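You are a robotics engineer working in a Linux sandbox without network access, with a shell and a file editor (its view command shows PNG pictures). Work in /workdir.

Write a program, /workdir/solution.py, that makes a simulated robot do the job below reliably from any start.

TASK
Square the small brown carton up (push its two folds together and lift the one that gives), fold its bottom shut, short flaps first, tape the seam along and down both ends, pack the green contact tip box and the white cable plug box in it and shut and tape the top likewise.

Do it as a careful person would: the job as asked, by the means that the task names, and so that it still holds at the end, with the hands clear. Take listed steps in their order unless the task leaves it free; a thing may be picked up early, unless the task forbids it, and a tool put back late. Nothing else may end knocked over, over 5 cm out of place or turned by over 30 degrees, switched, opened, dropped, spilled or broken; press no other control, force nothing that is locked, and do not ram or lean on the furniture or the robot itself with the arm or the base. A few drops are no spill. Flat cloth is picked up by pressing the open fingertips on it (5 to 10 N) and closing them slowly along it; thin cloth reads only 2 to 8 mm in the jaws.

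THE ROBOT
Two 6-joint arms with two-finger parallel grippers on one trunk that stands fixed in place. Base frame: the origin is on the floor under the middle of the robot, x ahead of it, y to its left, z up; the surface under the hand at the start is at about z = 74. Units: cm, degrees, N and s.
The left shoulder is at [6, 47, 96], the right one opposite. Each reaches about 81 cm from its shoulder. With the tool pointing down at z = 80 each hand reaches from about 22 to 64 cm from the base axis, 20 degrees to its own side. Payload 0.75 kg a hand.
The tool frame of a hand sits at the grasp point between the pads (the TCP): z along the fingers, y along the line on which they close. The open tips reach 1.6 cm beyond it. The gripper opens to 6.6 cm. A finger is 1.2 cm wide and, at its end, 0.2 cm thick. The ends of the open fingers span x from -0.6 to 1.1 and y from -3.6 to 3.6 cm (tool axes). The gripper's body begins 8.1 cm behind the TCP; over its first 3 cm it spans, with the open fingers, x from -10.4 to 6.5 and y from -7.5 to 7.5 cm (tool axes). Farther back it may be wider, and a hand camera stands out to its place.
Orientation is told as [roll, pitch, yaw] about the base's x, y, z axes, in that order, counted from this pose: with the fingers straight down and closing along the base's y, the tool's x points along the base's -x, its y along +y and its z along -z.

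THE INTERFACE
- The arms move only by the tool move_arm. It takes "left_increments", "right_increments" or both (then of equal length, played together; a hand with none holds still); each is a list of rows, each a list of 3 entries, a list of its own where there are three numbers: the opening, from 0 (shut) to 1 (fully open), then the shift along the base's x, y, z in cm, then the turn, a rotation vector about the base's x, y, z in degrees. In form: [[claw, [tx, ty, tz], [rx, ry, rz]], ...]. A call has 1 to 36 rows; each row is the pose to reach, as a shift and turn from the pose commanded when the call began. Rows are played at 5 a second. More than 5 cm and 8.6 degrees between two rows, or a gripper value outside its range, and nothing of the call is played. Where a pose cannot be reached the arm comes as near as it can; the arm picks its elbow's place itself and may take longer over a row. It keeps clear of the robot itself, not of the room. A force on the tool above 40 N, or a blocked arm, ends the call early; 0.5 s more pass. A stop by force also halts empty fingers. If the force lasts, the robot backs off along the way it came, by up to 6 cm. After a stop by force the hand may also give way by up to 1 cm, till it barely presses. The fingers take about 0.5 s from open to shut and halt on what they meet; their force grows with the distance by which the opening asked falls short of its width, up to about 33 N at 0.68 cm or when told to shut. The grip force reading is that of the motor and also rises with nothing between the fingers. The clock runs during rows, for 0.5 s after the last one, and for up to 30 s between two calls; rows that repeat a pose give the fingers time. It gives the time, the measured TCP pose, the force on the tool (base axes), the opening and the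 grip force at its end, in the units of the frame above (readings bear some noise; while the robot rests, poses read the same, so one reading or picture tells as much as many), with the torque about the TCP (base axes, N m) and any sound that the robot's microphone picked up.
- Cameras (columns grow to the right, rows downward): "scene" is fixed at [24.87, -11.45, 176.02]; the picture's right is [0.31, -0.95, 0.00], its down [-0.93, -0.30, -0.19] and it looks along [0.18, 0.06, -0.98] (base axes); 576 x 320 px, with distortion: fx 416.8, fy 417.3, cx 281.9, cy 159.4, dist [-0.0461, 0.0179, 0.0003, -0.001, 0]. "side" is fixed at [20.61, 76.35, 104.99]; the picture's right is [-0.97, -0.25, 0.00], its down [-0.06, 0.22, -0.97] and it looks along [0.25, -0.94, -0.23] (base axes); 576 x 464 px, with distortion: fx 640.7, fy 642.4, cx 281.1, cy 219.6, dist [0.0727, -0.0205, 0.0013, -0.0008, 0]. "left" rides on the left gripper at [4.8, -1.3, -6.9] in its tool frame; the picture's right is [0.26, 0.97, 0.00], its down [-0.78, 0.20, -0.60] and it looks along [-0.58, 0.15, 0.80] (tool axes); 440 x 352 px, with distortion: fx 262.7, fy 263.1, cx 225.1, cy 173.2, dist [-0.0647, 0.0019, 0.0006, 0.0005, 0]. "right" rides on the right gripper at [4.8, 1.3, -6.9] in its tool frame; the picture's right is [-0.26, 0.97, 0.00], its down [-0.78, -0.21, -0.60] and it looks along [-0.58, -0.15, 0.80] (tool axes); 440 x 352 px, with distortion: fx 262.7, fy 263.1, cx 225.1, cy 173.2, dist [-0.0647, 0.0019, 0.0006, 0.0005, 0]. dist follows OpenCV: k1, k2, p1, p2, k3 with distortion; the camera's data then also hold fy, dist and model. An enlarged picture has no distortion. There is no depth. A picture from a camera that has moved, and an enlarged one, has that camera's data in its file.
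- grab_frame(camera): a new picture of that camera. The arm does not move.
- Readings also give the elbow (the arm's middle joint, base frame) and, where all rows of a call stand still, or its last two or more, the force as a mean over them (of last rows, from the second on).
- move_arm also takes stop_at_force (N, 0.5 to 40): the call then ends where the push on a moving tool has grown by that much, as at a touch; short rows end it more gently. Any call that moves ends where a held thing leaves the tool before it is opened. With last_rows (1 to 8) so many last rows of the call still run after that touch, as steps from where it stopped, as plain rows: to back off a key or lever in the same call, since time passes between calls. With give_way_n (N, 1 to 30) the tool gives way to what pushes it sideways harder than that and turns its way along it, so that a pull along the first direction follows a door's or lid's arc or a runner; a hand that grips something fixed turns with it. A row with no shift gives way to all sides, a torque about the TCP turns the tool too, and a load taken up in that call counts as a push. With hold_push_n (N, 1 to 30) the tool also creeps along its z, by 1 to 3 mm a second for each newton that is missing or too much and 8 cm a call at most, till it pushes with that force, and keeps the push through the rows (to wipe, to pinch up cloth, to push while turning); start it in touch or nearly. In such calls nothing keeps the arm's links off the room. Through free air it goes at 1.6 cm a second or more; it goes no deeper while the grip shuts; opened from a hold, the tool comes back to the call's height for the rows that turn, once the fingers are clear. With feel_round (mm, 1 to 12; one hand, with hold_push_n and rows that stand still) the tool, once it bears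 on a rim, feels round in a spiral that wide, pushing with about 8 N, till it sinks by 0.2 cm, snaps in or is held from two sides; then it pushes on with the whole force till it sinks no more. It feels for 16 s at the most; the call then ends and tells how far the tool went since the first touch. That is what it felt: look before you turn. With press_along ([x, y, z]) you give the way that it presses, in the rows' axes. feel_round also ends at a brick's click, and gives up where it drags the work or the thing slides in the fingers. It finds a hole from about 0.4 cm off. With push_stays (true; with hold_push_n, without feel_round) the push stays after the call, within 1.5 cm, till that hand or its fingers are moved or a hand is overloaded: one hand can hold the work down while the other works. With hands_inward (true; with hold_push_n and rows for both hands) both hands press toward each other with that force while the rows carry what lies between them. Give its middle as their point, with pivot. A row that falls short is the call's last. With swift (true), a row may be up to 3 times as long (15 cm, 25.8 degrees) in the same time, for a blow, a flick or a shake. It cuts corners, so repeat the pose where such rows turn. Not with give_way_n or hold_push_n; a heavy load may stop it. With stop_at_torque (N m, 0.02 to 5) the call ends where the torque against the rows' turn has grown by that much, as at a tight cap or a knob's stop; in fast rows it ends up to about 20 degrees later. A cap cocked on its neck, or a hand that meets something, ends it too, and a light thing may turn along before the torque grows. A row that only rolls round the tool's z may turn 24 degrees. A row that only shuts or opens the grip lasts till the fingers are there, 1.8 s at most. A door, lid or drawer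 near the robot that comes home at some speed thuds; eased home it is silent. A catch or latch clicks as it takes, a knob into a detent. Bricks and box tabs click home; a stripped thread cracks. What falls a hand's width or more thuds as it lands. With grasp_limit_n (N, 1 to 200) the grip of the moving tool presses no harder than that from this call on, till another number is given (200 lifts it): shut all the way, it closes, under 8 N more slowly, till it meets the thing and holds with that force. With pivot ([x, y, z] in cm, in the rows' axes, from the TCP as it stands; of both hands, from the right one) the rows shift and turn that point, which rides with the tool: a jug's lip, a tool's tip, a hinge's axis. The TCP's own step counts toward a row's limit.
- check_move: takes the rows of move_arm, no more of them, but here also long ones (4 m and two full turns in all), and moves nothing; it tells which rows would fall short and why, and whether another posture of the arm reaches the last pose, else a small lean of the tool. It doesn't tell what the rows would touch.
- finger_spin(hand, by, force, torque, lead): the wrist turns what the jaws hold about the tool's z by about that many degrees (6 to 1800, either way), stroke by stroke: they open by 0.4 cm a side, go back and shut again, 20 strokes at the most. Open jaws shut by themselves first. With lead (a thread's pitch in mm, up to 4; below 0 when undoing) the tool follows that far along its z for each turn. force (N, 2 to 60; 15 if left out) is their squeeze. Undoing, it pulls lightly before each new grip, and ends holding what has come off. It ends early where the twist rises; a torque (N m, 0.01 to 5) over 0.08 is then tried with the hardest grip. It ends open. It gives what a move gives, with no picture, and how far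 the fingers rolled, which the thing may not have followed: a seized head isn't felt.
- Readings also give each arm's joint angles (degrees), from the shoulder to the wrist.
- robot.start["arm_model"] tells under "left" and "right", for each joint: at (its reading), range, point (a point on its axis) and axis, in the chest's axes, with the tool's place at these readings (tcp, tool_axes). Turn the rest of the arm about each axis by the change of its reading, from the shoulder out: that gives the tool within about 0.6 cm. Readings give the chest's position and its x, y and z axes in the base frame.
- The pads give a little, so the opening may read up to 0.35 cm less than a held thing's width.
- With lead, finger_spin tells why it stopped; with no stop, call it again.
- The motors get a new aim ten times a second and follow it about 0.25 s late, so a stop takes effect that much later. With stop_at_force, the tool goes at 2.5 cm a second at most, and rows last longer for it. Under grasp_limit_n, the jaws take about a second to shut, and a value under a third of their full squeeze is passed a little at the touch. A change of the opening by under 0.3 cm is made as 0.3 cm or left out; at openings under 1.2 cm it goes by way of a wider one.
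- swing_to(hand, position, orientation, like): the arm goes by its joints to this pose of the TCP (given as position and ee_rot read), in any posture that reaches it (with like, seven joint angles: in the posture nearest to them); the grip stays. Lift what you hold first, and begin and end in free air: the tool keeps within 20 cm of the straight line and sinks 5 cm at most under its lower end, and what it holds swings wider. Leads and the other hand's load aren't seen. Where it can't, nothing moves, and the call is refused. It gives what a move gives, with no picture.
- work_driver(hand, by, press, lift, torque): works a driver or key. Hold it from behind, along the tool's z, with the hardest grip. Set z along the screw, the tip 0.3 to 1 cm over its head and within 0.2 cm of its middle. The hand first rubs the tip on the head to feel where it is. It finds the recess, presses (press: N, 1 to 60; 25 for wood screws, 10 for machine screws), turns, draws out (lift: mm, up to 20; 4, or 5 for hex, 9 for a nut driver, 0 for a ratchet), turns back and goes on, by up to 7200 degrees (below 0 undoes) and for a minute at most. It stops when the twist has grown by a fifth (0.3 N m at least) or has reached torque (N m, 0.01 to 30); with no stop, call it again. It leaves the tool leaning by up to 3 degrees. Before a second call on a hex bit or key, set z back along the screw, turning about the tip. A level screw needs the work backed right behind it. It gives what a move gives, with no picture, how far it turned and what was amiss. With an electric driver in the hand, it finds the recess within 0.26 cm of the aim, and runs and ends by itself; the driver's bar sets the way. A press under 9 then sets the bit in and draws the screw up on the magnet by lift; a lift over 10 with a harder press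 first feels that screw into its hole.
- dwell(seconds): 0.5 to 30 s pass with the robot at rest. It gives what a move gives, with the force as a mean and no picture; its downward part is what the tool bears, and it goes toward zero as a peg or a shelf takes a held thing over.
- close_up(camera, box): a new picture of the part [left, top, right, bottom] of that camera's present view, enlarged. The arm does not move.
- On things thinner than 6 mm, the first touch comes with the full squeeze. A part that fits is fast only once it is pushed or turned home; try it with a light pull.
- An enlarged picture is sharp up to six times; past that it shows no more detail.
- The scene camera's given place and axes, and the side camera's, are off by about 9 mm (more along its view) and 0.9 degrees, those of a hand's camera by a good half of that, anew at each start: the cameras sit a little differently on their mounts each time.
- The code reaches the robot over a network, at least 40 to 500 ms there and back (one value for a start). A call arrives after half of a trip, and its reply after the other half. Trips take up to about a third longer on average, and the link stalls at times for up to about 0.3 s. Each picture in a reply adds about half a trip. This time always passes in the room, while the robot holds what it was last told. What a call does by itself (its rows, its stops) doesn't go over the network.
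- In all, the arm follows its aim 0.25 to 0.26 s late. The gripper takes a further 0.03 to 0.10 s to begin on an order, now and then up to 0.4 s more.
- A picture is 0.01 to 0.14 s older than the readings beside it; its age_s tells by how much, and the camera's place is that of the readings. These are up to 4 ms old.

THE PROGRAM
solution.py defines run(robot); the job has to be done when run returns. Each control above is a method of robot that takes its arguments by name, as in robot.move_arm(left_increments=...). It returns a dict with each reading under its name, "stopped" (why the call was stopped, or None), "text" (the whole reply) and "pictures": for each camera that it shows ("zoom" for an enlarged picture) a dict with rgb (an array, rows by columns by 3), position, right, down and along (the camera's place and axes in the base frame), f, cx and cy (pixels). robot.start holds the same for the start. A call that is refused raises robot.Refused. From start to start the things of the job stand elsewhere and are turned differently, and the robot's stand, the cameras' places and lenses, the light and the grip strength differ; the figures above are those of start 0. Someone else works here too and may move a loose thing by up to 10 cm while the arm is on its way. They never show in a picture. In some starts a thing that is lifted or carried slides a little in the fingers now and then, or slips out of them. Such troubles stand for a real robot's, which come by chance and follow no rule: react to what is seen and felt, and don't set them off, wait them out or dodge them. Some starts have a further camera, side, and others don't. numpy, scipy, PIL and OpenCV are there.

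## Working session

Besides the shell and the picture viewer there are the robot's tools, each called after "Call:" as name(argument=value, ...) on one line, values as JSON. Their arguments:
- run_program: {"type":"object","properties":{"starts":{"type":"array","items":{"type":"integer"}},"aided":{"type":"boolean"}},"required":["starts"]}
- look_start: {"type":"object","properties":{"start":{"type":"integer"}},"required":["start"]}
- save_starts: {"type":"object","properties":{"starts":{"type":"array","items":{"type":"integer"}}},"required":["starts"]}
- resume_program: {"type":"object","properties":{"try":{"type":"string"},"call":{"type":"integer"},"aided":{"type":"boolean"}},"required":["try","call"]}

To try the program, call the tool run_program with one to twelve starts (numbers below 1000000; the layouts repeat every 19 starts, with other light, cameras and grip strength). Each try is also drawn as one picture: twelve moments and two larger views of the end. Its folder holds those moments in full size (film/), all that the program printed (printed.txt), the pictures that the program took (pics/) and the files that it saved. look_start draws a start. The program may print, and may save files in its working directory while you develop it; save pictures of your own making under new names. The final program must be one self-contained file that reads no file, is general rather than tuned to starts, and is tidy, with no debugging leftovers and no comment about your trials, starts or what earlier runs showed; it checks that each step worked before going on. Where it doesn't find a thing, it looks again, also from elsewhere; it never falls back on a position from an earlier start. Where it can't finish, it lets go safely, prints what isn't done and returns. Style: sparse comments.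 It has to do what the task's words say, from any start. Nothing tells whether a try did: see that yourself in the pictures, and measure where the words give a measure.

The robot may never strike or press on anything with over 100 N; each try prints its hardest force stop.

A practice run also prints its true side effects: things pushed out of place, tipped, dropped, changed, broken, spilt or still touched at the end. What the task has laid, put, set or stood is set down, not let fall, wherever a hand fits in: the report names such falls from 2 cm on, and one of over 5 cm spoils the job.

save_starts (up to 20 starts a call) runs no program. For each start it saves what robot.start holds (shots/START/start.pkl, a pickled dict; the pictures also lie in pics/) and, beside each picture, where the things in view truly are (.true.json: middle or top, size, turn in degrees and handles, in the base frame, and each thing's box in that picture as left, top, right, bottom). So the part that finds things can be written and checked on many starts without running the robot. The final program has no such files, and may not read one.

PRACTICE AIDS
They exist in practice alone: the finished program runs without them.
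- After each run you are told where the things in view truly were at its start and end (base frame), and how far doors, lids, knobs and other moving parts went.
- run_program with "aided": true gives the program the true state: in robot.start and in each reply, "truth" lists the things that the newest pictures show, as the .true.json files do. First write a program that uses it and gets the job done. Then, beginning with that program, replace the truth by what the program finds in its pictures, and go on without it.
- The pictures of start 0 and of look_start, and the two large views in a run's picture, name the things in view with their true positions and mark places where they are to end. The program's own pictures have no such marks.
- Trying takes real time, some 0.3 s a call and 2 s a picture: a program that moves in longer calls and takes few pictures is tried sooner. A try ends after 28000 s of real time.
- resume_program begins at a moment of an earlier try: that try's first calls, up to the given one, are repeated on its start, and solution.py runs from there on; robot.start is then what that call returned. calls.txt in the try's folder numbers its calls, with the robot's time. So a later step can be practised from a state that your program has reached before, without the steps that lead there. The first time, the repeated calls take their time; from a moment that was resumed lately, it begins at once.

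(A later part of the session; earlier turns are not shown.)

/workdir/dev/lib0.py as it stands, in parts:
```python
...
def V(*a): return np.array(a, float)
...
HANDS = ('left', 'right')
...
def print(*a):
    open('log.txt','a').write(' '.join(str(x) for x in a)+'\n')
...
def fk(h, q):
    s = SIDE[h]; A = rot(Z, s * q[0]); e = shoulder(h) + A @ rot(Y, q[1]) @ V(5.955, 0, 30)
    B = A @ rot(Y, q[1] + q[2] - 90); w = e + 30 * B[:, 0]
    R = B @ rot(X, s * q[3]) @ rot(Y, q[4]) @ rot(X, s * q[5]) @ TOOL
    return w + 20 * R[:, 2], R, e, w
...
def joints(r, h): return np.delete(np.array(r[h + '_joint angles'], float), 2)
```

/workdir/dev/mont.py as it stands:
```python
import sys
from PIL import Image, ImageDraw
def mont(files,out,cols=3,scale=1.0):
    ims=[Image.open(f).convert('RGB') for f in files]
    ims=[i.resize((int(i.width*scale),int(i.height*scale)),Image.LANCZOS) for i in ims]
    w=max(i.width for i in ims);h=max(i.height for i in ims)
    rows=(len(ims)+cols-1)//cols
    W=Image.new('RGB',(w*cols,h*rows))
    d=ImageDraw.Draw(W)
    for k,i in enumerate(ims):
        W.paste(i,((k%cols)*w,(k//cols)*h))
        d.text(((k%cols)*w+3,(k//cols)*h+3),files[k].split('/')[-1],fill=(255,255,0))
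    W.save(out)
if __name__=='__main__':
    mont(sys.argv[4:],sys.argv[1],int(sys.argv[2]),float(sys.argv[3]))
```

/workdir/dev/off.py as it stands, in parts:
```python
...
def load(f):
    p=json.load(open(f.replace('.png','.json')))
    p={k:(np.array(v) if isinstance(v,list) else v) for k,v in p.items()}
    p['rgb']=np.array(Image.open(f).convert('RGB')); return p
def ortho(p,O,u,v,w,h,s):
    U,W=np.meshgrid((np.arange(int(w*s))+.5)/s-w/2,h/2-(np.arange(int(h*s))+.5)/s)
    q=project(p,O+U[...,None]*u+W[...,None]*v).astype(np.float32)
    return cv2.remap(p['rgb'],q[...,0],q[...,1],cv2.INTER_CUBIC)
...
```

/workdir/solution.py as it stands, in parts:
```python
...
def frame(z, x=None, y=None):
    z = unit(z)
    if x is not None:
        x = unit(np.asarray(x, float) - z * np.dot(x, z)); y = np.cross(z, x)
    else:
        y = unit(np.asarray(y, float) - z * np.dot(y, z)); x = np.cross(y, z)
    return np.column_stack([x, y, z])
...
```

View /workdir/m1.png

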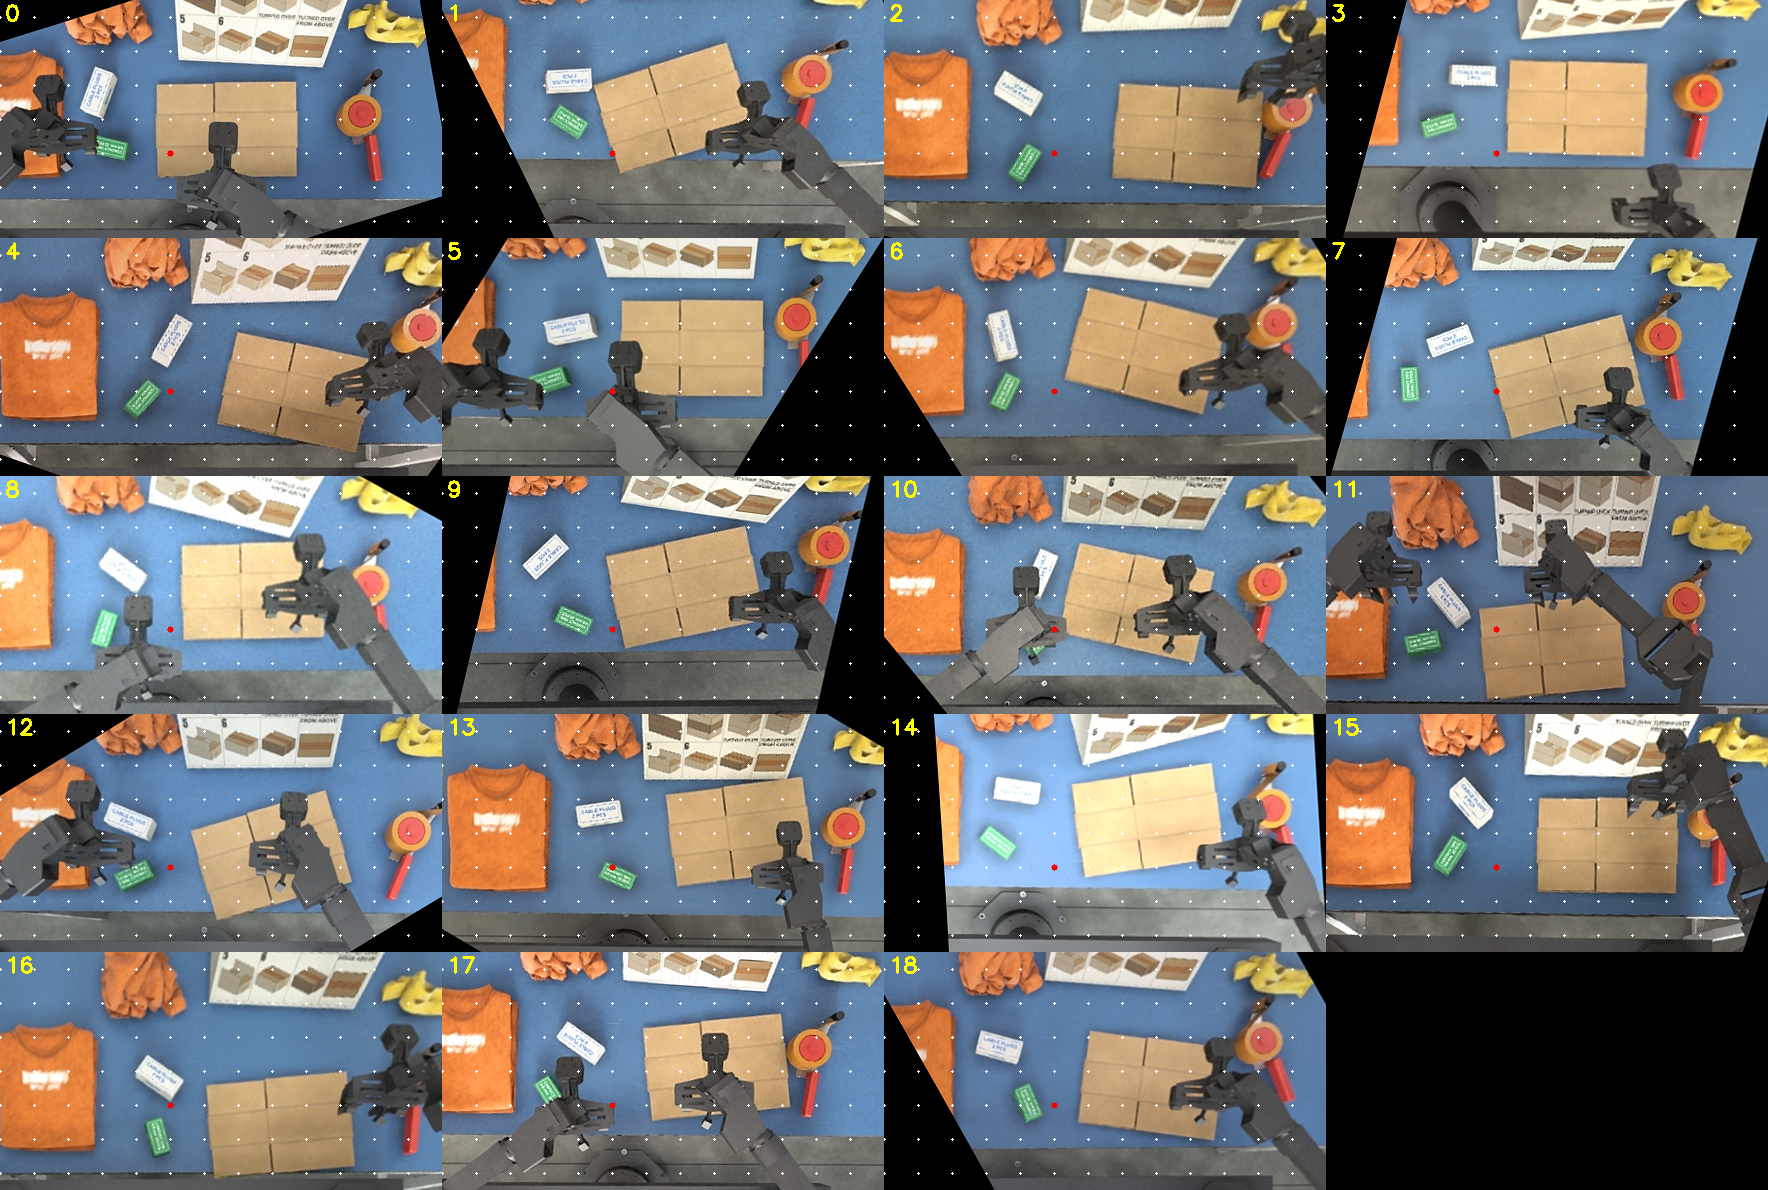

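```bash
cd /workdir
cat > /tmp/a.py <<'E'
import glob
exec(open('/workdir/dev/off.py').read())
for i in range(19):
    s=pickle.load(open(f'shots/{i}/start.pkl','rb'))
    T={}
    for f in glob.glob(f'shots/{i}/pics/000_*.true.json'):
        t=json.load(open(f)); t=t if isinstance(t,list) else t['things']
        for x in t: T[x['name']]=x
    z=[x['foot_top_z'][0] for n,x in T.items() if 'box' in n and 'foot_top_z' in x]
    e=[np.linalg.norm(fk(h,joints(s,h))[0]-s[h+'_position']) for h in HANDS]
    print(i,z,np.round(e,2),s['chest position'],np.round(s['left_position']),np.round(s['right_position']),list(s['pictures']))
print(s.keys()); print(s['pictures']['scene'].keys()); print(s['arm_model']['right']); print(s['text'][-900:])
E
python3 /tmp/a.py; cat > /tmp/b.py <<'E'
exec(open('/workdir/dev/off.py').read())
ims=[]
for i in (11,3,14,17):
    p=load(f'shots/{i}/pics/000_scene.png')
    for z in (83,):
        im=ortho(p,V(0,-10,z),-Y,X,140,60,5).copy()
        for x in range(-30,31,5):
            for y in range(-80,61,10): cv2.circle(im,(int((70-(y+10))*5),int((30-x)*5)),3 if (x,y)==(0,0) else 1,(255,255,0),-1)
        ims.append(im)
cv2.imwrite('m1.png',np.vstack([np.hstack(ims[:2]),np.hstack(ims[2:])])[...,::-1])
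E
python3 /tmp/b.py
```

```text
0 [74.0, 74.0] [0.02 0.01] [0.0, 0.0, 96.01] [ 38.  18. 100.] [ 26. -12. 108.] ['scene', 'right', 'left', 'side']
1 [74.0, 74.0] [0.04 0.06] [-0.0, -0.02, 95.99] [33. 71. 98.] [ 38. -18. 101.] ['scene', 'right', 'left', 'side']
2 [74.0, 74.0] [0.06 0.01] [0.0, 0.0, 95.99] [38. 63. 94.] [ 45. -37. 101.] ['scene', 'right', 'left', 'side']
3 [74.0, 74.0] [0.02 0.06] [0.01, 0.01, 96.0] [36. 68. 97.] [ 34. -24. 103.] ['scene', 'right', 'left', 'side']
4 [74.0, 74.0] [0.02 0.01] [-0.02, -0.01, 96.0] [39. 61. 94.] [ 31. -33. 100.] ['scene', 'right', 'left', 'side']
5 [74.0, 74.0] [0.08 0.08] [0.0, 0.0, 95.99] [ 34.   9. 100.] [ 31. -17. 107.] ['scene', 'right', 'left', 'side']
6 [74.0, 74.0] [0.04 0.02] [-0.0, -0.0, 96.0] [ 35.  69. 102.] [ 35. -23. 102.] ['scene', 'right', 'left', 'side']
7 [74.0, 74.0] [0.05 0.08] [-0.01, -0.02, 95.98] [ 34.  70. 100.] [ 38. -18. 100.] ['scene', 'right', 'left', 'side']
8 [74.0, 74.0] [0.05 0.08] [-0.0, 0.0, 96.01] [ 28.   7. 107.] [ 39. -24. 102.] ['scene', 'right', 'left', 'side']
9 [74.0, 74.0] [0.05 0.06] [-0.0, 0.0, 96.02] [35. 69. 97.] [ 45. -26.  99.] ['scene', 'right', 'left', 'side']
10 [74.0, 74.0] [0.03 0.06] [0.02, -0.01, 95.99] [ 34.   9. 102.] [ 37. -20. 101.] ['scene', 'right', 'left', 'side']
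11 [74.0, 74.0] [0.03 0.06] [0.01, 0.0, 96.0] [ 36.  21. 104.] [ 39. -16.  99.] ['scene', 'right', 'left', 'side']
12 [74.0, 74.0] [0.07 0.04] [-0.01, -0.0, 96.01] [ 35.   6. 102.] [ 34. -31. 100.] ['scene', 'right', 'left', 'side']
13 [74.0, 74.0] [0.04 0.04] [-0.0, -0.0, 95.99] [40. 59. 94.] [ 37. -43. 100.] ['scene', 'right', 'left', 'side']
14 [74.0, 74.0] [0.02 0.07] [0.02, -0.01, 96.01] [36. 67. 97.] [ 41. -30. 103.] ['scene', 'right', 'left', 'side']
15 [74.0, 74.0] [0.07 0.05] [-0.01, 0.0, 96.02] [39. 62. 94.] [ 45. -34.  98.] ['scene', 'right', 'left', 'side']
16 [74.0, 74.0] [0.04 0.04] [0.0, 0.01, 95.99] [40. 60. 94.] [ 29. -35. 106.] ['scene', 'right', 'left', 'side']
17 [74.0, 74.0] [0.03 0.02] [0.0, -0.02, 96.01] [ 35.   4. 101.] [ 39. -23. 102.] ['scene', 'right', 'left', 'side']
18 [74.0, 74.0] [0.07 0.03] [0.01, -0.0, 96.0] [38. 64. 98.] [ 36. -27. 101.] ['scene', 'right', 'left', 'side']
dict_keys(['stopped', 'text', 'clock', 'left_position', 'left_ee_rot', 'left_ft_force', 'left_moment', 'left_grip_width', 'left_finger_force', 'left_joint angles', 'left_elbow', 'right_position', 'right_ee_rot', 'right_ft_force', 'right_moment', 'right_grip_width', 'right_finger_force', 'right_joint angles', 'right_elbow', 'chest position', 'chest axes', 'pictures', 'arm_model'])
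dict_keys(['position', 'right', 'down', 'along', 'f', 'cx', 'cy', 'fy', 'dist', 'model', 'age_s', 'rgb'])
{'at': [33.57, 0.63, 0.0, 99.79, 0.01, 80.13, 33.39], 'range': [[-175.0, 175.0], [-104.0, 70.0], [0.0, 0.0], [2.0, 178.0], [-175.0, 175.0], [-105.0, 126.0], [-175.0, 175.0]], 'point': [[6.0, -47.0, -4.8], [6.0, -47.0, 0.0], [6.0, -47.0, 0.0], [11.24, -43.53, 29.93], [27.63, -32.65, 26.32], [35.82, -27.21, 24.51], [35.74, -27.27, 14.04]], 'axis': [[0.0, 0.0, 1.0], [-0.5529, 0.8333, 0.0], [0.0, 0.0, 0.0], [-0.5529, 0.8333, 0.0], [0.8195, 0.5438, -0.1808], [-0.5529, 0.8333, 0.0001], [-0.008, -0.0052, -1.0]], 'slides': [False, False, False, False, False, False, False], 'tcp': [35.67, -27.32, 4.54], 'tool_axes': [[-1.0, -0.0023, 0.0073], [-0.0024, 1.0, -0.0052], [-0.0072, -0.0052, -1.0]]}
clock: 0.0
left_position: [37.87, 64.18, 98.25]
left_ee_rot: [-1.0, 1.9, 0.0]
left_ft_force: [-0.3, 0.0, 0.0]
left_moment: [-0.03, 0.01, 0.0]
left_grip_width: 6.59
left_finger_force: 0.0
left_joint angles: [-28.3, 3.6, 0.0, 100.6, 0.0, 78.0, -28.3]
left_elbow: [12.9, 50.7, 125.58]
right_position: [35.67, -27.32, 100.53]
right_ee_rot: [-0.3, 0.4, 0.1]
right_ft_force: [-0.2, 0.0, -0.7]
right_moment: [-0.04, 0.0, 0.01]
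right_grip_width: 6.59
right_finger_force: 0.1
right_joint angles: [33.6, 0.6, 0.0, 99.8, 0.0, 80.1, 33.4]
right_elbow: [11.21, -43.49, 125.89]
chest position: [0.01, -0.0, 96.0]
chest axes: [[1.0, -0.0002, 0.0], [0.0002, 1.0, 0.0], [0.0, 0.0, 1.0]]
```

View /workdir/m1.png

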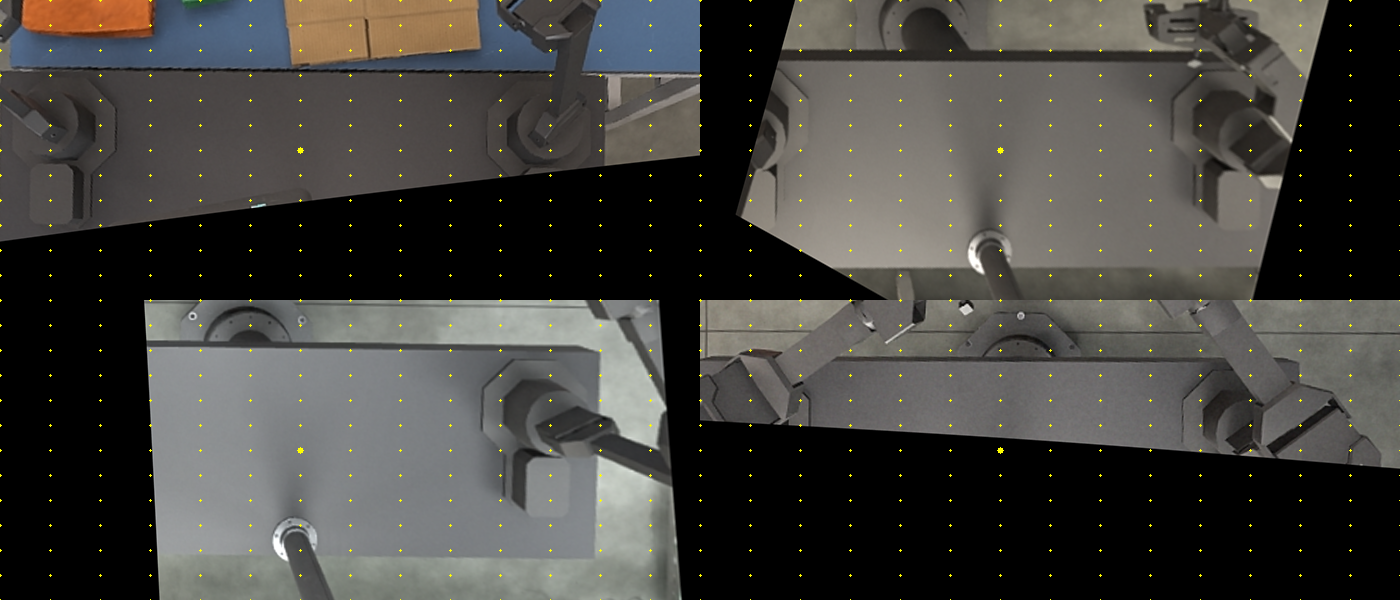

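```bash
mkdir -p /workdir/src; cd /workdir/src; cat > a_geom.py <<'E'
"""Erect a flat carton, shut and tape its bottom, pack two boxes in it, shut and tape its top.

Units are cm, degrees and N, in the robot's base frame.
"""
from collections import namedtuple

import cv2
import numpy as np
from scipy.optimize import least_squares, minimize
from scipy.spatial.transform import Rotation

X, Y, Z = np.eye(3)
DOWN = np.diag([-1.0, 1.0, -1.0])
TABLE = 74.0
PLATFORM_FRONT, PLATFORM_TOP = 18.0, 83.3
TIP, OPEN = 1.6, 6.6

Pose = namedtuple("Pose", "p R opening", defaults=[None])


class Trouble(Exception):
    """A step did not work."""


def vec(*values):
    return np.array(values, float)


def unit(v):
    return np.asarray(v, float) / np.linalg.norm(v)


def sin(angle):
    return np.sin(np.radians(angle))


def cos(angle):
    return np.cos(np.radians(angle))


def wrap(angle, period=360):
    return (angle + period / 2) % period - period / 2


def heading(angle):
    return vec(cos(angle), sin(angle), 0)


def bearing(v):
    return np.degrees(np.arctan2(v[1], v[0]))


def rot(axis, angle):
    return cv2.Rodrigues(unit(axis) * np.radians(angle))[0]


def from_rotvec(v):
    return cv2.Rodrigues(np.radians(np.asarray(v, float)))[0]


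def to_rotvec(R):
    return np.degrees(Rotation.from_matrix(R).as_rotvec())


def aim(azimuth, lean, roll=0):
    """Fingers leaning from straight down toward azimuth; at roll 0 the bracket is on that side."""
    return rot(Z, azimuth) @ rot(Y, -lean) @ DOWN @ rot(Z, roll)


def by_tip(tip, R, opening=None):
    return Pose(tip - TIP * R[:, 2], R, opening)


def shifted(pose, shift, opening=None):
    return Pose(pose.p + shift, pose.R, opening)


def backed(pose, distance, opening=None):
    return shifted(pose, -distance * pose.R[:, 2], opening)


def steps_between(a, b, speed, turn):
    most = max(np.linalg.norm(b.p - a.p) / speed, np.linalg.norm(to_rotvec(b.R @ a.R.T)) / turn)
    return max(1, int(np.ceil(most - 1e-6)))


def between(a, b, steps):
    turn = to_rotvec(b.R @ a.R.T)
    return [Pose(a.p + (b.p - a.p) * t, from_rotvec(turn * t) @ a.R, b.opening)
            for t in np.arange(1, steps + 1) / steps]


E
cat > b_arm.py <<'E'
# ---------------------------------------------------------------- arms

LIMITS = vec([-175, 175], [-104, 70], [2, 178], [-175, 175], [-105, 126], [-175, 175])
UPPER_ARM, FOREARM, WRIST = vec(5.955, 0, 30), 30.0, 20.0
FLANGE = rot(Y, -90) @ DOWN
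FRICTION = vec(0.25, 0.95, 0.62, 0.37, 0.42, 0.37)  # degrees that a moving joint trails by
COMPLIANCE = vec(1.0, 0.62, 0.33, 1.25, 0.68, 2.5)  # degrees per N m
# Outline of the gripper in its tool frame: tips, rail, camera, bracket, motor.
OUTLINE = vec([0, 3.6, 1.6], [0, -3.6, 1.6], [0, 7.5, -8.5], [0, -7.5, -8.5], [0, 7.5, -11],
              [0, -7.5, -11], [6.5, 0, -7], [-10.4, 0, -8.5], [-10.4, 0, -13], [3, 0, -20], [-3, 0, -20])


class Hand:
    """One arm: its kinematics, and commands that allow for the friction and give of its joints."""

    def __init__(self, name, readings):
        self.name = name
        self.side = 1 if name == "right" else -1
        self.shoulder = vec(*readings["chest position"]) + readings["arm_model"][name]["point"][1]
        self.opening = OPEN
        self.load = None
        self.read(readings)
        self.command = self.at
        self.restart()

    def read(self, readings):
        turn = Rotation.from_euler("xyz", readings[self.name + "_ee_rot"], degrees=True)
        self.at = Pose(vec(*readings[self.name + "_position"]), turn.as_matrix() @ DOWN)
        self.joints = np.delete(vec(*readings[self.name + "_joint angles"]), 2)
        self.width = readings[self.name + "_grip_width"]

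    def restart(self):
        """Plan the next move from where the hand is, not from where it was meant to be."""
        self.goal, self.q = self.at, self.joints
        asked = self.solve(self.command, self.q)
        lag = 0 if asked is None else asked - self.q - self.give(self.q)
        self.lag = np.clip(lag / FRICTION, -1, 1)

    def chain(self, q):
        base = rot(Z, self.side * q[0])
        elbow = self.shoulder + base @ rot(Y, q[1]) @ UPPER_ARM
        forearm = base @ rot(Y, q[1] + q[2] - 90)
        wrist = elbow + FOREARM * forearm[:, 0]
        rolled = forearm @ rot(X, self.side * q[3])
        R = rolled @ rot(Y, q[4]) @ rot(X, self.side * q[5]) @ FLANGE
        axes = [self.side * Z, base[:, 1], base[:, 1], self.side * forearm[:, 0], rolled[:, 1], self.side * R[:, 2]]
        points = [self.shoulder, self.shoulder, elbow, wrist, wrist, wrist]
        return Pose(wrist + WRIST * R[:, 2], R), np.array(axes), np.array(points)

    def pose_of(self, q):
        return self.chain(q)[0]

    def stretch(self, pose):
        return np.linalg.norm(pose.p - WRIST * pose.R[:, 2] - self.shoulder)

    def postures(self, pose):
        d = pose.p - WRIST * pose.R[:, 2] - self.shoulder
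        length, upper = np.linalg.norm(d), np.linalg.norm(UPPER_ARM)
        if length > upper + FOREARM - 0.1:
            return []
        rise = np.arctan2(d[2], np.hypot(d[0], d[1]))
        up = rise + np.arccos((upper ** 2 + length ** 2 - FOREARM ** 2) / (2 * upper * length))
        down = rise - np.arccos((FOREARM ** 2 + length ** 2 - upper ** 2) / (2 * FOREARM * length))
        q2 = 90 - np.degrees(up + np.arctan2(UPPER_ARM[0], UPPER_ARM[2]))
        q3 = 90 - np.degrees(down) - q2
        M = (rot(Z, bearing(d)) @ rot(Y, q2 + q3 - 90)).T @ pose.R @ FLANGE.T
        q5 = np.degrees(np.arccos(np.clip(M[0, 0], -1, 1)))
        q1, q4, q6 = self.side * vec(bearing(d), bearing([-M[2, 0], M[1, 0]]), bearing([M[0, 2], M[0, 1]]))
        return [vec(q1, q2, q3, q4, q5, q6), vec(q1, q2, q3, wrap(q4 + 180), -q5, wrap(q6 + 180))]

    def solve(self, pose, near):
        options = [near + wrap(q - near) for q in self.postures(pose)]
        return min(options, key=lambda q: np.abs(q - near).sum(), default=None)

    def margin(self, poses, q):
        """How far a path keeps from joint limits, full stretch and the straight wrist, in degrees."""
        worst = 30.0
        for pose in poses:
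            last, q = q, self.solve(pose, q)
            if q is None:
                return -100.0
            worst = min(worst, (q - LIMITS[:, 0]).min(), (LIMITS[:, 1] - q).min(),
                        8 * (60 - self.stretch(pose)), 25 - np.abs(q - last).max())
        return worst

    def best_posture(self, path):
        poses = [path[0]] + [p for a, b in zip(path, path[1:]) for p in between(a, b, steps_between(a, b, 2, 4))]
        options = [(self.margin(poses, q), q) for q in self.postures(path[0])]
        return max(options, key=lambda o: o[0] - np.abs(o[1] - self.joints).max() / 60, default=(-100.0, None))

    def torques(self, q, force, point):
        pose, axes, points = self.chain(q)
        return (np.cross(pose.p + pose.R @ point - points, force) * axes).sum(axis=1) / 100

    def give(self, q, push=None):
        loads = [load for load in (self.load, push) if load is not None]
        return COMPLIANCE * sum(self.torques(q, *load) for load in loads)

    def advance(self, pose, push):
        q = self.solve(pose, self.q)
        if q is None:
            raise Trouble(f"the {self.name} hand cannot reach {np.round(pose.p)}")
        self.lag = np.clip(self.lag + (q - self.q) / 0.12, -1, 1)
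        self.goal, self.q = pose, q
        if pose.opening is not None:
            self.opening = pose.opening
        return self.pose_of(q + FRICTION * self.lag + self.give(q, push))._replace(opening=self.opening)


class Arms:
    def __init__(self, robot):
        self.robot = robot
        self.left, self.right = Hand("left", robot.start), Hand("right", robot.start)
        self.heard = ""

    def call(self, control, **arguments):
        reply = getattr(self.robot, control)(**arguments)
        self.left.read(reply)
        self.right.read(reply)
        self.heard += " ".join(line for line in reply["text"].splitlines() if line.startswith("heard"))
        return reply

    def move(self, paths, speed=2.5, turn=5.5, push=None, **options):
        """Lead hands through their lists of poses in step. Returns why it was stopped, if it was."""
        paths = {hand: [path] if isinstance(path, Pose) else path for hand, path in paths.items()}
        rows = {hand: [hand.command] for hand in paths}
        for index in range(max(map(len, paths.values()))):
            targets = {hand: path[min(index, len(path) - 1)] for hand, path in paths.items()}
            steps = max(steps_between(hand.goal, target, speed, turn) for hand, target in targets.items())
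            legs = {hand: between(hand.goal, target, steps) for hand, target in targets.items()}
            for step in range(steps):
                commands = {hand: hand.advance(leg[step], push) for hand, leg in legs.items()}
                parts = max(steps_between(rows[hand][-1], row, 4.8, 8.3) for hand, row in commands.items())
                for hand, row in commands.items():
                    rows[hand] += between(rows[hand][-1], row, parts)
        for first in range(1, len(next(iter(rows.values()))), 36):
            for hand in paths:
                chunk = rows[hand][first:first + 36]
                options[hand.name + "_increments"] = [
                    [row.opening / OPEN, (row.p - hand.command.p).tolist(), to_rotvec(row.R @ hand.command.R.T).tolist()]
                    for row in chunk]
                hand.command = chunk[-1]
            stopped = self.call("move_arm", **options)["stopped"]
            if stopped:
                for hand in paths:
                    hand.command = hand.at
                    hand.restart()
                return stopped
        return None

    def swing(self, hand, q):
        pose = hand.pose_of(q)
        angles = Rotation.from_matrix(pose.R @ DOWN.T).as_euler("xyz", degrees=True)
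        reply = self.call("swing_to", hand=hand.name, position=pose.p.tolist(), orientation=angles.tolist(),
                          like=np.insert(q, 2, 0).tolist())
        hand.command = hand.at if reply["stopped"] else pose
        hand.restart()
        return reply["stopped"]


E
cat > dev_head.py <<'E'
# ---- dev
import json, pickle, base64, builtins, time
np.set_printoptions(precision=2, suppress=True, linewidth=200)
def log(*a):
    open('log.txt','a').write(' '.join(f'{x:.2f}' if isinstance(x,(float,np.floating)) else str(x) for x in a)+'\n')
class Spy:
    "counts calls, logs odd replies"
    def __init__(s,robot,n=0): s.r=robot; s.n=n; s.start=robot.start; s.Refused=robot.Refused; s.truth=robot.start.get('truth')
    def __getattr__(s,name):
        if name.startswith('__'): raise AttributeError(name)
        def f(**kw):
            try: r=getattr(s.r,name)(**kw)
            except s.r.Refused as e:
                log('  refused',name,str(e)[:200]); s.n+=1; raise
            s.n+=1
            if r.get('truth'): s.truth=r['truth']
            if name in('move_arm','swing_to','dwell'):
                extra=[l for l in r['text'].split('\n') if l and not l.startswith(('clock','left_','right_','chest','left joints','right joints','stops so far'))]
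                if extra: log('  >>',s.n,' | '.join(extra)[:260])
            return r
        return f
def things(t):
    if isinstance(t,dict): t=t.get('things',t)
    return {x['name'].replace('small brown carton','c').replace(' bottom flap','B').replace(' top flap','T').replace(' wall','W').replace('c ','').strip():x for x in t or []}
def tell(t,skip=('shirt','cloth','leaflet','box','gun','rag','towel','inside')):
    return ' '.join(f"{n}:{x['now']}" if 'now' in x else f"{n}:{x.get('centre',x.get('top'))} y{x.get('yaw')} t{x.get('tilt')}" for n,x in sorted(things(t).items()) if not any(k in n for k in skip) and abs(x.get('now',1))>0.6 and n!='backW')
def show(h,tag=''):
    log(tag,h.name[0],h.at.p,'e',h.at.p-h.goal.p,'er',np.round(to_rotvec(h.at.R@h.goal.R.T),1),'w',h.width)
E
cat > /tmp/body.py <<'E'
def proj(p,P):
    d=np.asarray(P,float)-p['position']; return vec(p['cx'],p['cy'])+p['f']*vec(d@p['right'],d@p['down'])/(d@p['along'])
def run(robot):
    robot=Spy(robot); A=Arms(robot); cam=robot.start['pictures']['scene']; out=[]
    def zoom(P,size):
        u=proj(cam,P); hw=size/2*cam['f']/((P-cam['position'])@cam['along'])
        box=[max(0,u[0]-hw),max(0,u[1]-hw),min(576,u[0]+hw),min(320,u[1]+hw)]
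        if box[2]-box[0]<10 or box[3]-box[1]<10: return None
        return robot.close_up(camera='scene',box=[int(b) for b in box])['pictures']['zoom']
    for h in (A.left,A.right):
        A.move({h:shifted(h.goal,Z*4,0)})
        A.swing(h,h.best_posture([Pose(vec(24,-h.side*55,110),aim(0,10))])[1])
    robot.grab_frame(camera='scene'); zoom(vec(48,-20,74),60); zoom(vec(48,12,74),40); zoom(vec(45,-60,74),40)
    for h in (A.left,A.right):
        s=h.side
        for x,y,z,az,lean,roll in ((45,-12,90,60,55,0),(42,5,86,60,55,0),(50,-15,86,90,60,0),(40,-5,98,30,60,0),(42,-10,88,90,75,0),(45,-20,88,20,50,180),(42,-10,88,60,50,90)):
            t=by_tip(vec(x,s*y-5,z),aim(s*az,lean,roll),0); pre=shifted(backed(t,4),Z*6)
            m,q=h.best_posture([pre,t])
            if m<0: log('no',m); continue
            A.swing(h,q); c=h.solve(h.command,h.joints); log('swing lag',c-h.joints)
            A.move({h:t}); show(h); c=h.solve(h.command,h.joints); log('   lag',c-h.joints,h.lag)
            p=zoom(t.p+TIP*t.R[:,2],16); out.append((h.name,h.at.p,h.at.R,h.joints,p))
            A.move({h:shifted(t,Z*10)})
        A.swing(h,h.best_posture([Pose(vec(24,-h.side*55,110),aim(0,10))])[1])
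    pickle.dump(out,open('tips.pkl','wb'))
E
cat a_geom.py b_arm.py dev_head.py /tmp/body.py > ../solution.py
```

```text
(no output)
```

Call:
run_program(starts=[0,11,14,8], aided=true)

```text
start 0: the program ran to its end; ended at 90 s after 66 calls; force stops 0; side effects: none; picture: runs/038_start0/film.png
truly, at the start (base frame, cm): small brown carton middle [46.1, -7.1, 74.2], turned -90.0 degrees; green contact tip box middle [40.8, 17.8, 75.7], turned 77.0 degrees; small brown carton inside top [41.7, -7.1, 82.8], turned -90.0 degrees; white cable plug box middle [56.5, 21.0, 76.2], turned -20.0 degrees; small brown carton left bottom flap middle [37.1, -3.7, 74.9], turned to 0.0 degrees (shut 90.0, open 0.0); small brown carton left wall middle [46.1, -3.6, 74.9], turned to 2.0 degrees (shut 90.0, open 0.0); small brown carton front bottom flap middle [36.8, -7.2, 74.2], turned to 0.0 degrees (shut 90.0, open 0.0); small brown carton back bottom flap middle [36.9, -24.2, 75.2], turned to 0.0 degrees (shut 90.0, open 0.0); small brown carton left top flap middle [55.1, -3.5, 74.9], turned to 0.0 degrees (shut 90.0, open 0.0); folded orange t-shirt middle [51.0, 46.6, 76.9], turned -89.0 degrees; folded orange t-shirt middle [51.6, 45.8, 74.9], turned -91.0 degrees; small brown carton back wall middle [46.3, -24.1, 75.2], turned to 178.0 degrees (shut 90.0, open 0.0); small brown carton front top flap middle [55.5, -7.1, 74.2], turned to 0.0 degrees (shut 90.0, open 0.0)
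truly, at the end (base frame, cm): small brown carton middle [46.1, -7.1, 74.2], turned -90.0 degrees; green contact tip box middle [40.8, 17.8, 75.7], turned 77.0 degrees; small brown carton inside top [41.7, -7.1, 82.8], turned -90.0 degrees; white cable plug box middle [56.5, 21.0, 76.2], turned -20.0 degrees; red tape gun middle [46.1, -54.4, 76.9], turned 8.0 degrees; folded orange t-shirt middle [51.0, 46.6, 76.9], turned -89.0 degrees; folded orange t-shirt middle [51.6, 45.8, 74.9], turned -91.0 degrees
truly, parts that move: small brown carton left bottom flap turns from 90 (shut) to 0 (open) degrees: 0 at the start, 0 to 0 on the way, 0 at the end; small brown carton left wall turns from 90 (shut) to 0 (open) degrees: 2 at the start, 2 to 2 on the way, 2 at the end; small brown carton front bottom flap turns from 90 (shut) to 0 (open) degrees: 0 at the start, 0 to 0 on the way, 0 at the end; small brown carton back bottom flap turns from 90 (shut) to 0 (open) degrees: 0 at the start, 0 to 0 on the way, 0 at the end; small brown carton left top flap turns from 90 (shut) to 0 (open) degrees: 0 at the start, 0 to 0 on the way, 0 at the end; small brown carton back wall turns from 90 (shut) to 0 (open) degrees: 178 at the start, 178 to 178 on the way, 178 at the end; small brown carton front top flap turns from 90 (shut) to 0 (open) degrees: 0 at the start, 0 to 0 on the way, 0 at the end; small brown carton back top flap turns from 90 (shut) to 0 (open) degrees: 0 at the start, 0 to 0 on the way, 0 at the end

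start 11: the program ran to its end; ended at 91 s after 66 calls; force stops 0; side effects: none; picture: runs/038_start11/film.png
truly, at the start (base frame, cm): small brown carton middle [36.2, -7.4, 74.2], turned -84.0 degrees; green contact tip box middle [37.4, 21.5, 75.7], turned 102.0 degrees; small brown carton inside top [31.7, -7.8, 82.8], turned -84.0 degrees; white cable plug box middle [49.2, 14.2, 76.2], turned -141.0 degrees; small brown carton back wall middle [37.9, -24.3, 75.2], turned to 178.0 degrees (shut 90.0, open 0.0); small brown carton back top flap middle [47.2, -23.4, 75.2], turned to 0.0 degrees (shut 90.0, open 0.0); small brown carton right wall middle [38.2, -27.8, 74.5], turned to 2.0 degrees (shut 90.0, open 0.0); small brown carton left wall middle [35.8, -3.9, 74.9], turned to 2.0 degrees (shut 90.0, open 0.0); small brown carton back bottom flap middle [28.5, -25.2, 75.2], turned to 0.0 degrees (shut 90.0, open 0.0); small brown carton front top flap middle [45.5, -6.5, 74.2], turned to 0.0 degrees (shut 90.0, open 0.0); small brown carton right top flap middle [47.2, -26.9, 74.5], turned to -0.0 degrees (shut 90.0, open 0.0); small brown carton left top flap middle [44.8, -3.0, 74.9], turned to 0.0 degrees (shut 90.0, open 0.0); small brown carton front bottom flap middle [26.8, -8.3, 74.2], turned to 0.0 degrees (shut 90.0, open 0.0); small brown carton right bottom flap middle [29.3, -28.7, 74.5], turned to -0.0 degrees (shut 90.0, open 0.0); small brown carton left bottom flap middle [26.9, -4.8, 74.9], turned to 0.0 degrees (shut 90.0, open 0.0); carton leaflet middle [71.0, -21.0, 87.3], turned -90.0 degrees
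truly, at the end (base frame, cm): small brown carton middle [36.2, -7.4, 74.2], turned -84.0 degrees; green contact tip box middle [37.4, 21.5, 75.7], turned 102.0 degrees; small brown carton inside top [31.7, -7.8, 82.8], turned -84.0 degrees; white cable plug box middle [49.2, 14.2, 76.2], turned -141.0 degrees; red tape gun middle [45.1, -54.5, 76.9], turned 0.0 degrees; folded orange t-shirt middle [46.0, 46.6, 76.9], turned -89.0 degrees; folded orange t-shirt middle [46.6, 45.8, 74.9], turned -91.0 degrees; small brown carton right bottom flap middle [29.3, -28.7, 74.5], turned to -0.0 degrees (shut 90.0, open 0.0)
truly, parts that move: small brown carton back wall turns from 90 (shut) to 0 (open) degrees: 178 at the start, 178 to 178 on the way, 178 at the end; small brown carton back top flap turns from 90 (shut) to 0 (open) degrees: 0 at the start, 0 to 0 on the way, 0 at the end; small brown carton right wall turns from 90 (shut) to 0 (open) degrees: 2 at the start, 2 to 2 on the way, 2 at the end; small brown carton left wall turns from 90 (shut) to 0 (open) degrees: 2 at the start, 2 to 2 on the way, 2 at the end; small brown carton back bottom flap turns from 90 (shut) to 0 (open) degrees: 0 at the start, 0 to 0 on the way, 0 at the end; small brown carton front top flap turns from 90 (shut) to 0 (open) degrees: 0 at the start, 0 to 0 on the way, 0 at the end; small brown carton right top flap turns from 90 (shut) to 0 (open) degrees: -0 at the start, -0 to -0 on the way, -0 at the end; small brown carton left top flap turns from 90 (shut) to 0 (open) degrees: 0 at the start, 0 to 0 on the way, 0 at the end

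start 14: the program ran to its end; ended at 89 s after 66 calls; force stops 0; side effects: none; picture: runs/038_start14/film.png
truly, at the start (base frame, cm): small brown carton middle [49.6, -18.6, 74.2], turned -81.0 degrees; green contact tip box middle [44.0, 16.5, 75.7], turned -127.0 degrees; small brown carton inside top [45.2, -19.3, 82.8], turned -81.0 degrees; white cable plug box middle [58.8, 11.3, 76.2], turned 82.0 degrees; small brown carton back bottom flap middle [43.0, -36.8, 75.2], turned to 0.0 degrees (shut 90.0, open 0.0); small brown carton right bottom flap middle [44.0, -40.2, 74.5], turned to -0.0 degrees (shut 90.0, open 0.0); small brown carton back wall middle [52.3, -35.3, 75.2], turned to 178.0 degrees (shut 90.0, open 0.0); small brown carton front bottom flap middle [40.3, -20.1, 74.2], turned to 0.0 degrees (shut 90.0, open 0.0); small brown carton left bottom flap middle [40.1, -16.5, 74.9], turned to 0.0 degrees (shut 90.0, open 0.0); small brown carton left wall middle [49.0, -15.1, 74.9], turned to 2.0 degrees (shut 90.0, open 0.0); small brown carton back top flap middle [61.5, -33.8, 75.2], turned to 0.0 degrees (shut 90.0, open 0.0); small brown carton front top flap middle [58.8, -17.1, 74.2], turned to 0.0 degrees (shut 90.0, open 0.0); small brown carton left top flap middle [57.9, -13.7, 74.9], turned to 0.0 degrees (shut 90.0, open 0.0); folded orange t-shirt middle [56.0, 41.6, 76.9], turned -89.0 degrees; folded orange t-shirt middle [56.6, 40.8, 74.9], turned -91.0 degrees; red tape gun middle [51.3, -61.6, 76.9], turned 18.0 degrees
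truly, at the end (base frame, cm): small brown carton middle [49.6, -18.6, 74.2], turned -81.0 degrees; green contact tip box middle [44.0, 16.5, 75.7], turned -127.0 degrees; small brown carton inside top [45.2, -19.3, 82.8], turned -81.0 degrees; white cable plug box middle [58.8, 11.3, 76.2], turned 82.0 degrees; small brown carton right bottom flap middle [44.0, -40.2, 74.5], turned to -0.0 degrees (shut 90.0, open 0.0); small brown carton back bottom flap middle [43.0, -36.8, 75.2], turned to 0.0 degrees (shut 90.0, open 0.0); red tape gun middle [51.3, -61.6, 76.9], turned 18.0 degrees
truly, parts that move: small brown carton back bottom flap turns from 90 (shut) to 0 (open) degrees: 0 at the start, 0 to 0 on the way, 0 at the end; small brown carton right bottom flap turns from 90 (shut) to 0 (open) degrees: -0 at the start, -0 to -0 on the way, -0 at the end; small brown carton back wall turns from 90 (shut) to 0 (open) degrees: 178 at the start, 178 to 178 on the way, 178 at the end; small brown carton front bottom flap turns from 90 (shut) to 0 (open) degrees: 0 at the start, 0 to 0 on the way, 0 at the end; small brown carton left bottom flap turns from 90 (shut) to 0 (open) degrees: 0 at the start, 0 to 0 on the way, 0 at the end; small brown carton left wall turns from 90 (shut) to 0 (open) degrees: 2 at the start, 2 to 2 on the way, 2 at the end; small brown carton back top flap turns from 90 (shut) to 0 (open) degrees: 0 at the start, 0 to 0 on the way, 0 at the end; small brown carton front top flap turns from 90 (shut) to 0 (open) degrees: 0 at the start, 0 to 0 on the way, 0 at the end

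start 8: the program ran to its end; ended at 100 s after 66 calls; force stops 0; side effects: none; picture: runs/038_start8/film.png
truly, at the start (base frame, cm): small brown carton middle [48.9, -16.8, 74.2], turned -89.0 degrees; green contact tip box middle [37.9, 17.2, 75.7], turned 162.0 degrees; small brown carton inside top [44.4, -16.9, 82.8], turned -89.0 degrees; white cable plug box middle [54.4, 11.9, 76.2], turned 53.0 degrees; small brown carton back bottom flap middle [39.8, -33.9, 75.2], turned to 0.0 degrees (shut 90.0, open 0.0); small brown carton front bottom flap middle [39.5, -16.9, 74.2], turned to 0.0 degrees (shut 90.0, open 0.0); small brown carton left bottom flap middle [39.8, -13.4, 74.9], turned to 0.0 degrees (shut 90.0, open 0.0); small brown carton back wall middle [49.2, -33.7, 75.2], turned to 178.0 degrees (shut 90.0, open 0.0); small brown carton left wall middle [48.8, -13.3, 74.9], turned to 2.0 degrees (shut 90.0, open 0.0); small brown carton back top flap middle [58.6, -33.6, 75.2], turned to 0.0 degrees (shut 90.0, open 0.0); small brown carton front top flap middle [58.3, -16.6, 74.2], turned to 0.0 degrees (shut 90.0, open 0.0); small brown carton left top flap middle [57.8, -13.1, 74.9], turned to 0.0 degrees (shut 90.0, open 0.0); red tape gun middle [46.5, -58.0, 76.9], turned 9.0 degrees; carton leaflet middle [78.9, -17.9, 87.3], turned -104.0 degrees
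truly, at the end (base frame, cm): small brown carton middle [48.9, -16.8, 74.2], turned -89.0 degrees; green contact tip box middle [37.9, 17.2, 75.7], turned 162.0 degrees; small brown carton inside top [44.4, -16.9, 82.8], turned -89.0 degrees; white cable plug box middle [54.4, 11.9, 76.2], turned 53.0 degrees; red tape gun middle [46.5, -58.0, 76.9], turned 9.0 degrees; small brown carton right bottom flap middle [40.3, -37.4, 74.5], turned to -0.0 degrees (shut 90.0, open 0.0); small brown carton back bottom flap middle [39.8, -33.9, 75.2], turned to 0.0 degrees (shut 90.0, open 0.0); folded orange t-shirt middle [51.0, 46.6, 76.9], turned -89.0 degrees; folded orange t-shirt middle [51.6, 45.8, 74.9], turned -91.0 degrees
truly, parts that move: small brown carton back bottom flap turns from 90 (shut) to 0 (open) degrees: 0 at the start, 0 to 0 on the way, 0 at the end; small brown carton front bottom flap turns from 90 (shut) to 0 (open) degrees: 0 at the start, 0 to 0 on the way, 0 at the end; small brown carton left bottom flap turns from 90 (shut) to 0 (open) degrees: 0 at the start, 0 to 0 on the way, 0 at the end; small brown carton back wall turns from 90 (shut) to 0 (open) degrees: 178 at the start, 178 to 178 on the way, 178 at the end; small brown carton left wall turns from 90 (shut) to 0 (open) degrees: 2 at the start, 2 to 2 on the way, 2 at the end; small brown carton back top flap turns from 90 (shut) to 0 (open) degrees: 0 at the start, 0 to 0 on the way, 0 at the end; small brown carton front top flap turns from 90 (shut) to 0 (open) degrees: 0 at the start, 0 to 0 on the way, 0 at the end; small brown carton left top flap turns from 90 (shut) to 0 (open) degrees: 0 at the start, 0 to 0 on the way, 0 at the end
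```

```bash
cd /workdir; ls runs | tail -4; cat runs/038_start0/log.txt | cut -c1-150; python3 dev/mont.py m1.png 6 0.5 $(ls runs/038_start0/pics/*.png | grep -v /000_)
```

```text
038_start0
038_start11
038_start14
038_start8
swing lag [ 0.35 -0.17 -0.81  0.22 -0.56  0.06]
 l [44.08  8.31 89.8 ] e [-0.26  0.17 -1.12] er [1.2 0.7 0.2] w 0.00
   lag [-0.05  0.13 -1.02  0.53  0.34 -0.33] [ 1.  1. -1.  1. -1. -1.]
swing lag [ 0.2  -0.33 -0.88  0.35 -0.47 -0.52]
 l [40.98 -8.48 85.27] e [-0.36  0.38 -1.65] er [ 2.   0.6 -0.3] w 0.00
   lag [ 0.07 -0.05 -1.05 10.28 -0.64 -9.79] [ 1.  1. -1.  1. -1. -1.]
swing lag [-0.17 -2.44  0.11  0.45  0.32  0.19]
 l [49.83 11.49 85.53] e [-0.17  0.1  -1.27] er [ 1.   1.  -0.3] w 0.00
   lag [ 0.13 -0.32 -0.33  1.19 -0.27 -0.81] [ 1.  1. -1.  1. -1. -1.]
swing lag [ 0.2  -2.21  0.13 -0.19 -0.26  0.27]
 l [38.66  0.93 97.13] e [-0.14  0.24 -1.67] er [1.2 1.  0.2] w 0.00
   lag [-0.26 -0.24 -0.2  -0.05  0.31 -0.46] [-1.  1.  1. -1.  1.  1.]
swing lag [-0.27 -0.24  0.11  0.18  0.52 -0.18]
 l [41.66  6.77 87.21] e [-0.34  0.22 -1.2 ] er [ 1.1  1.1 -0.1] w 0.00
   lag [ 0.17 -0.04 -1.08  0.65 -0.1  -0.35] [ 1.  1. -1.  1. -1. -1.]
swing lag [ 0.28 -1.91  0.42 -1.09 -0.27  0.73]
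 l [43.69 15.49 87.99] e [-0.16  0.07 -1.04] er [0.8 1.2 0.2] w 0.00
   lag [-0.23 -0.21 -0.52 -1.24 -0.26  0.93] [-1.  1. -1. -1. -1.  1.]
swing lag [-0.22 -0.15 -0.7   0.05 -0.42  0.14]
 l [41.25  6.22 87.8 ] e [-0.14  0.16 -1.23] er [ 1.4  0.7 -0.2] w 0.00
   lag [ 0.19 -0.34 -0.54  2.54  0.14 -2.08] [ 1.  1. -1.  1.  1. -1.]
swing lag [ 0.25 -0.09  0.24  0.7  -0.43 -0.55]
 r [ 44.09 -18.27  89.98] e [-0.25 -0.13 -0.94] er [-0.8  1.   0.3] w 0.00
   lag [ 0.2   0.05 -0.77  1.09 -0.31 -0.72] [ 1.  1. -1.  1. -1. -1.]
swing lag [ 0.4  -0.13 -0.79  1.01 -0.85 -0.63]
 r [40.93 -1.3  85.67] e [-0.41 -0.16 -1.25] er [-1.2  0.6  0.4] w 0.00
   lag [ 0.05 -0.05 -0.91  0.11  0.46  0.33] [ 1.  1. -1.  1.  1. -1.]
swing lag [-0.24 -0.12 -0.86  0.43  0.67 -0.22]
 r [ 49.91 -21.45  85.74] e [-0.09 -0.06 -1.06] er [-0.4  0.9  0.1] w 0.00
   lag [ 0.22 -0.33 -0.41  0.54 -0.16 -0.16] [ 1.  1. -1.  1. -1. -1.]
swing lag [ 0.17 -1.96  0.15 -0.47 -0.25  0.22]
 r [ 38.7  -10.96  97.68] e [-0.1  -0.27 -1.12] er [-1.1  1.2 -0. ] w 0.00
   lag [-0.02  0.15  0.12 -1.38 -0.04  1.3 ] [-1.  1.  1. -1.  1.  1.]
swing lag [-0.18 -0.02  0.11  0.31  0.6  -0.27]
 r [ 41.86 -16.6   87.56] e [-0.14 -0.05 -0.85] er [-0.9  0.9 -0. ] w 0.00
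   lag [ 0.14  0.14 -0.6   0.68  0.19 -0.6 ] [ 1.  1. -1.  1. -1. -1.]
swing lag [ 0.13 -1.78  0.13 -0.05 -0.4  -0.35]
 r [ 43.62 -25.79  88.22] e [-0.23 -0.37 -0.81] er [-0.5  1.1 -0.4] w 0.00
   lag [ 0.02  0.2  -1.07 -0.05  0.56 -0.01] [-1.  1. -1. -1.  1.  1.]
swing lag [-0.18 -0.13 -0.74  0.35  0.07  0.46]
 r [ 40.99 -16.07  88.08] e [-0.4  -0.01 -0.95] er [-1.2  0.9  0. ] w 0.00
   lag [-0.34  0.08 -0.79  0.94  0.33 -0.94] [ 1.  1. -1.  1. -1. -1.]
```

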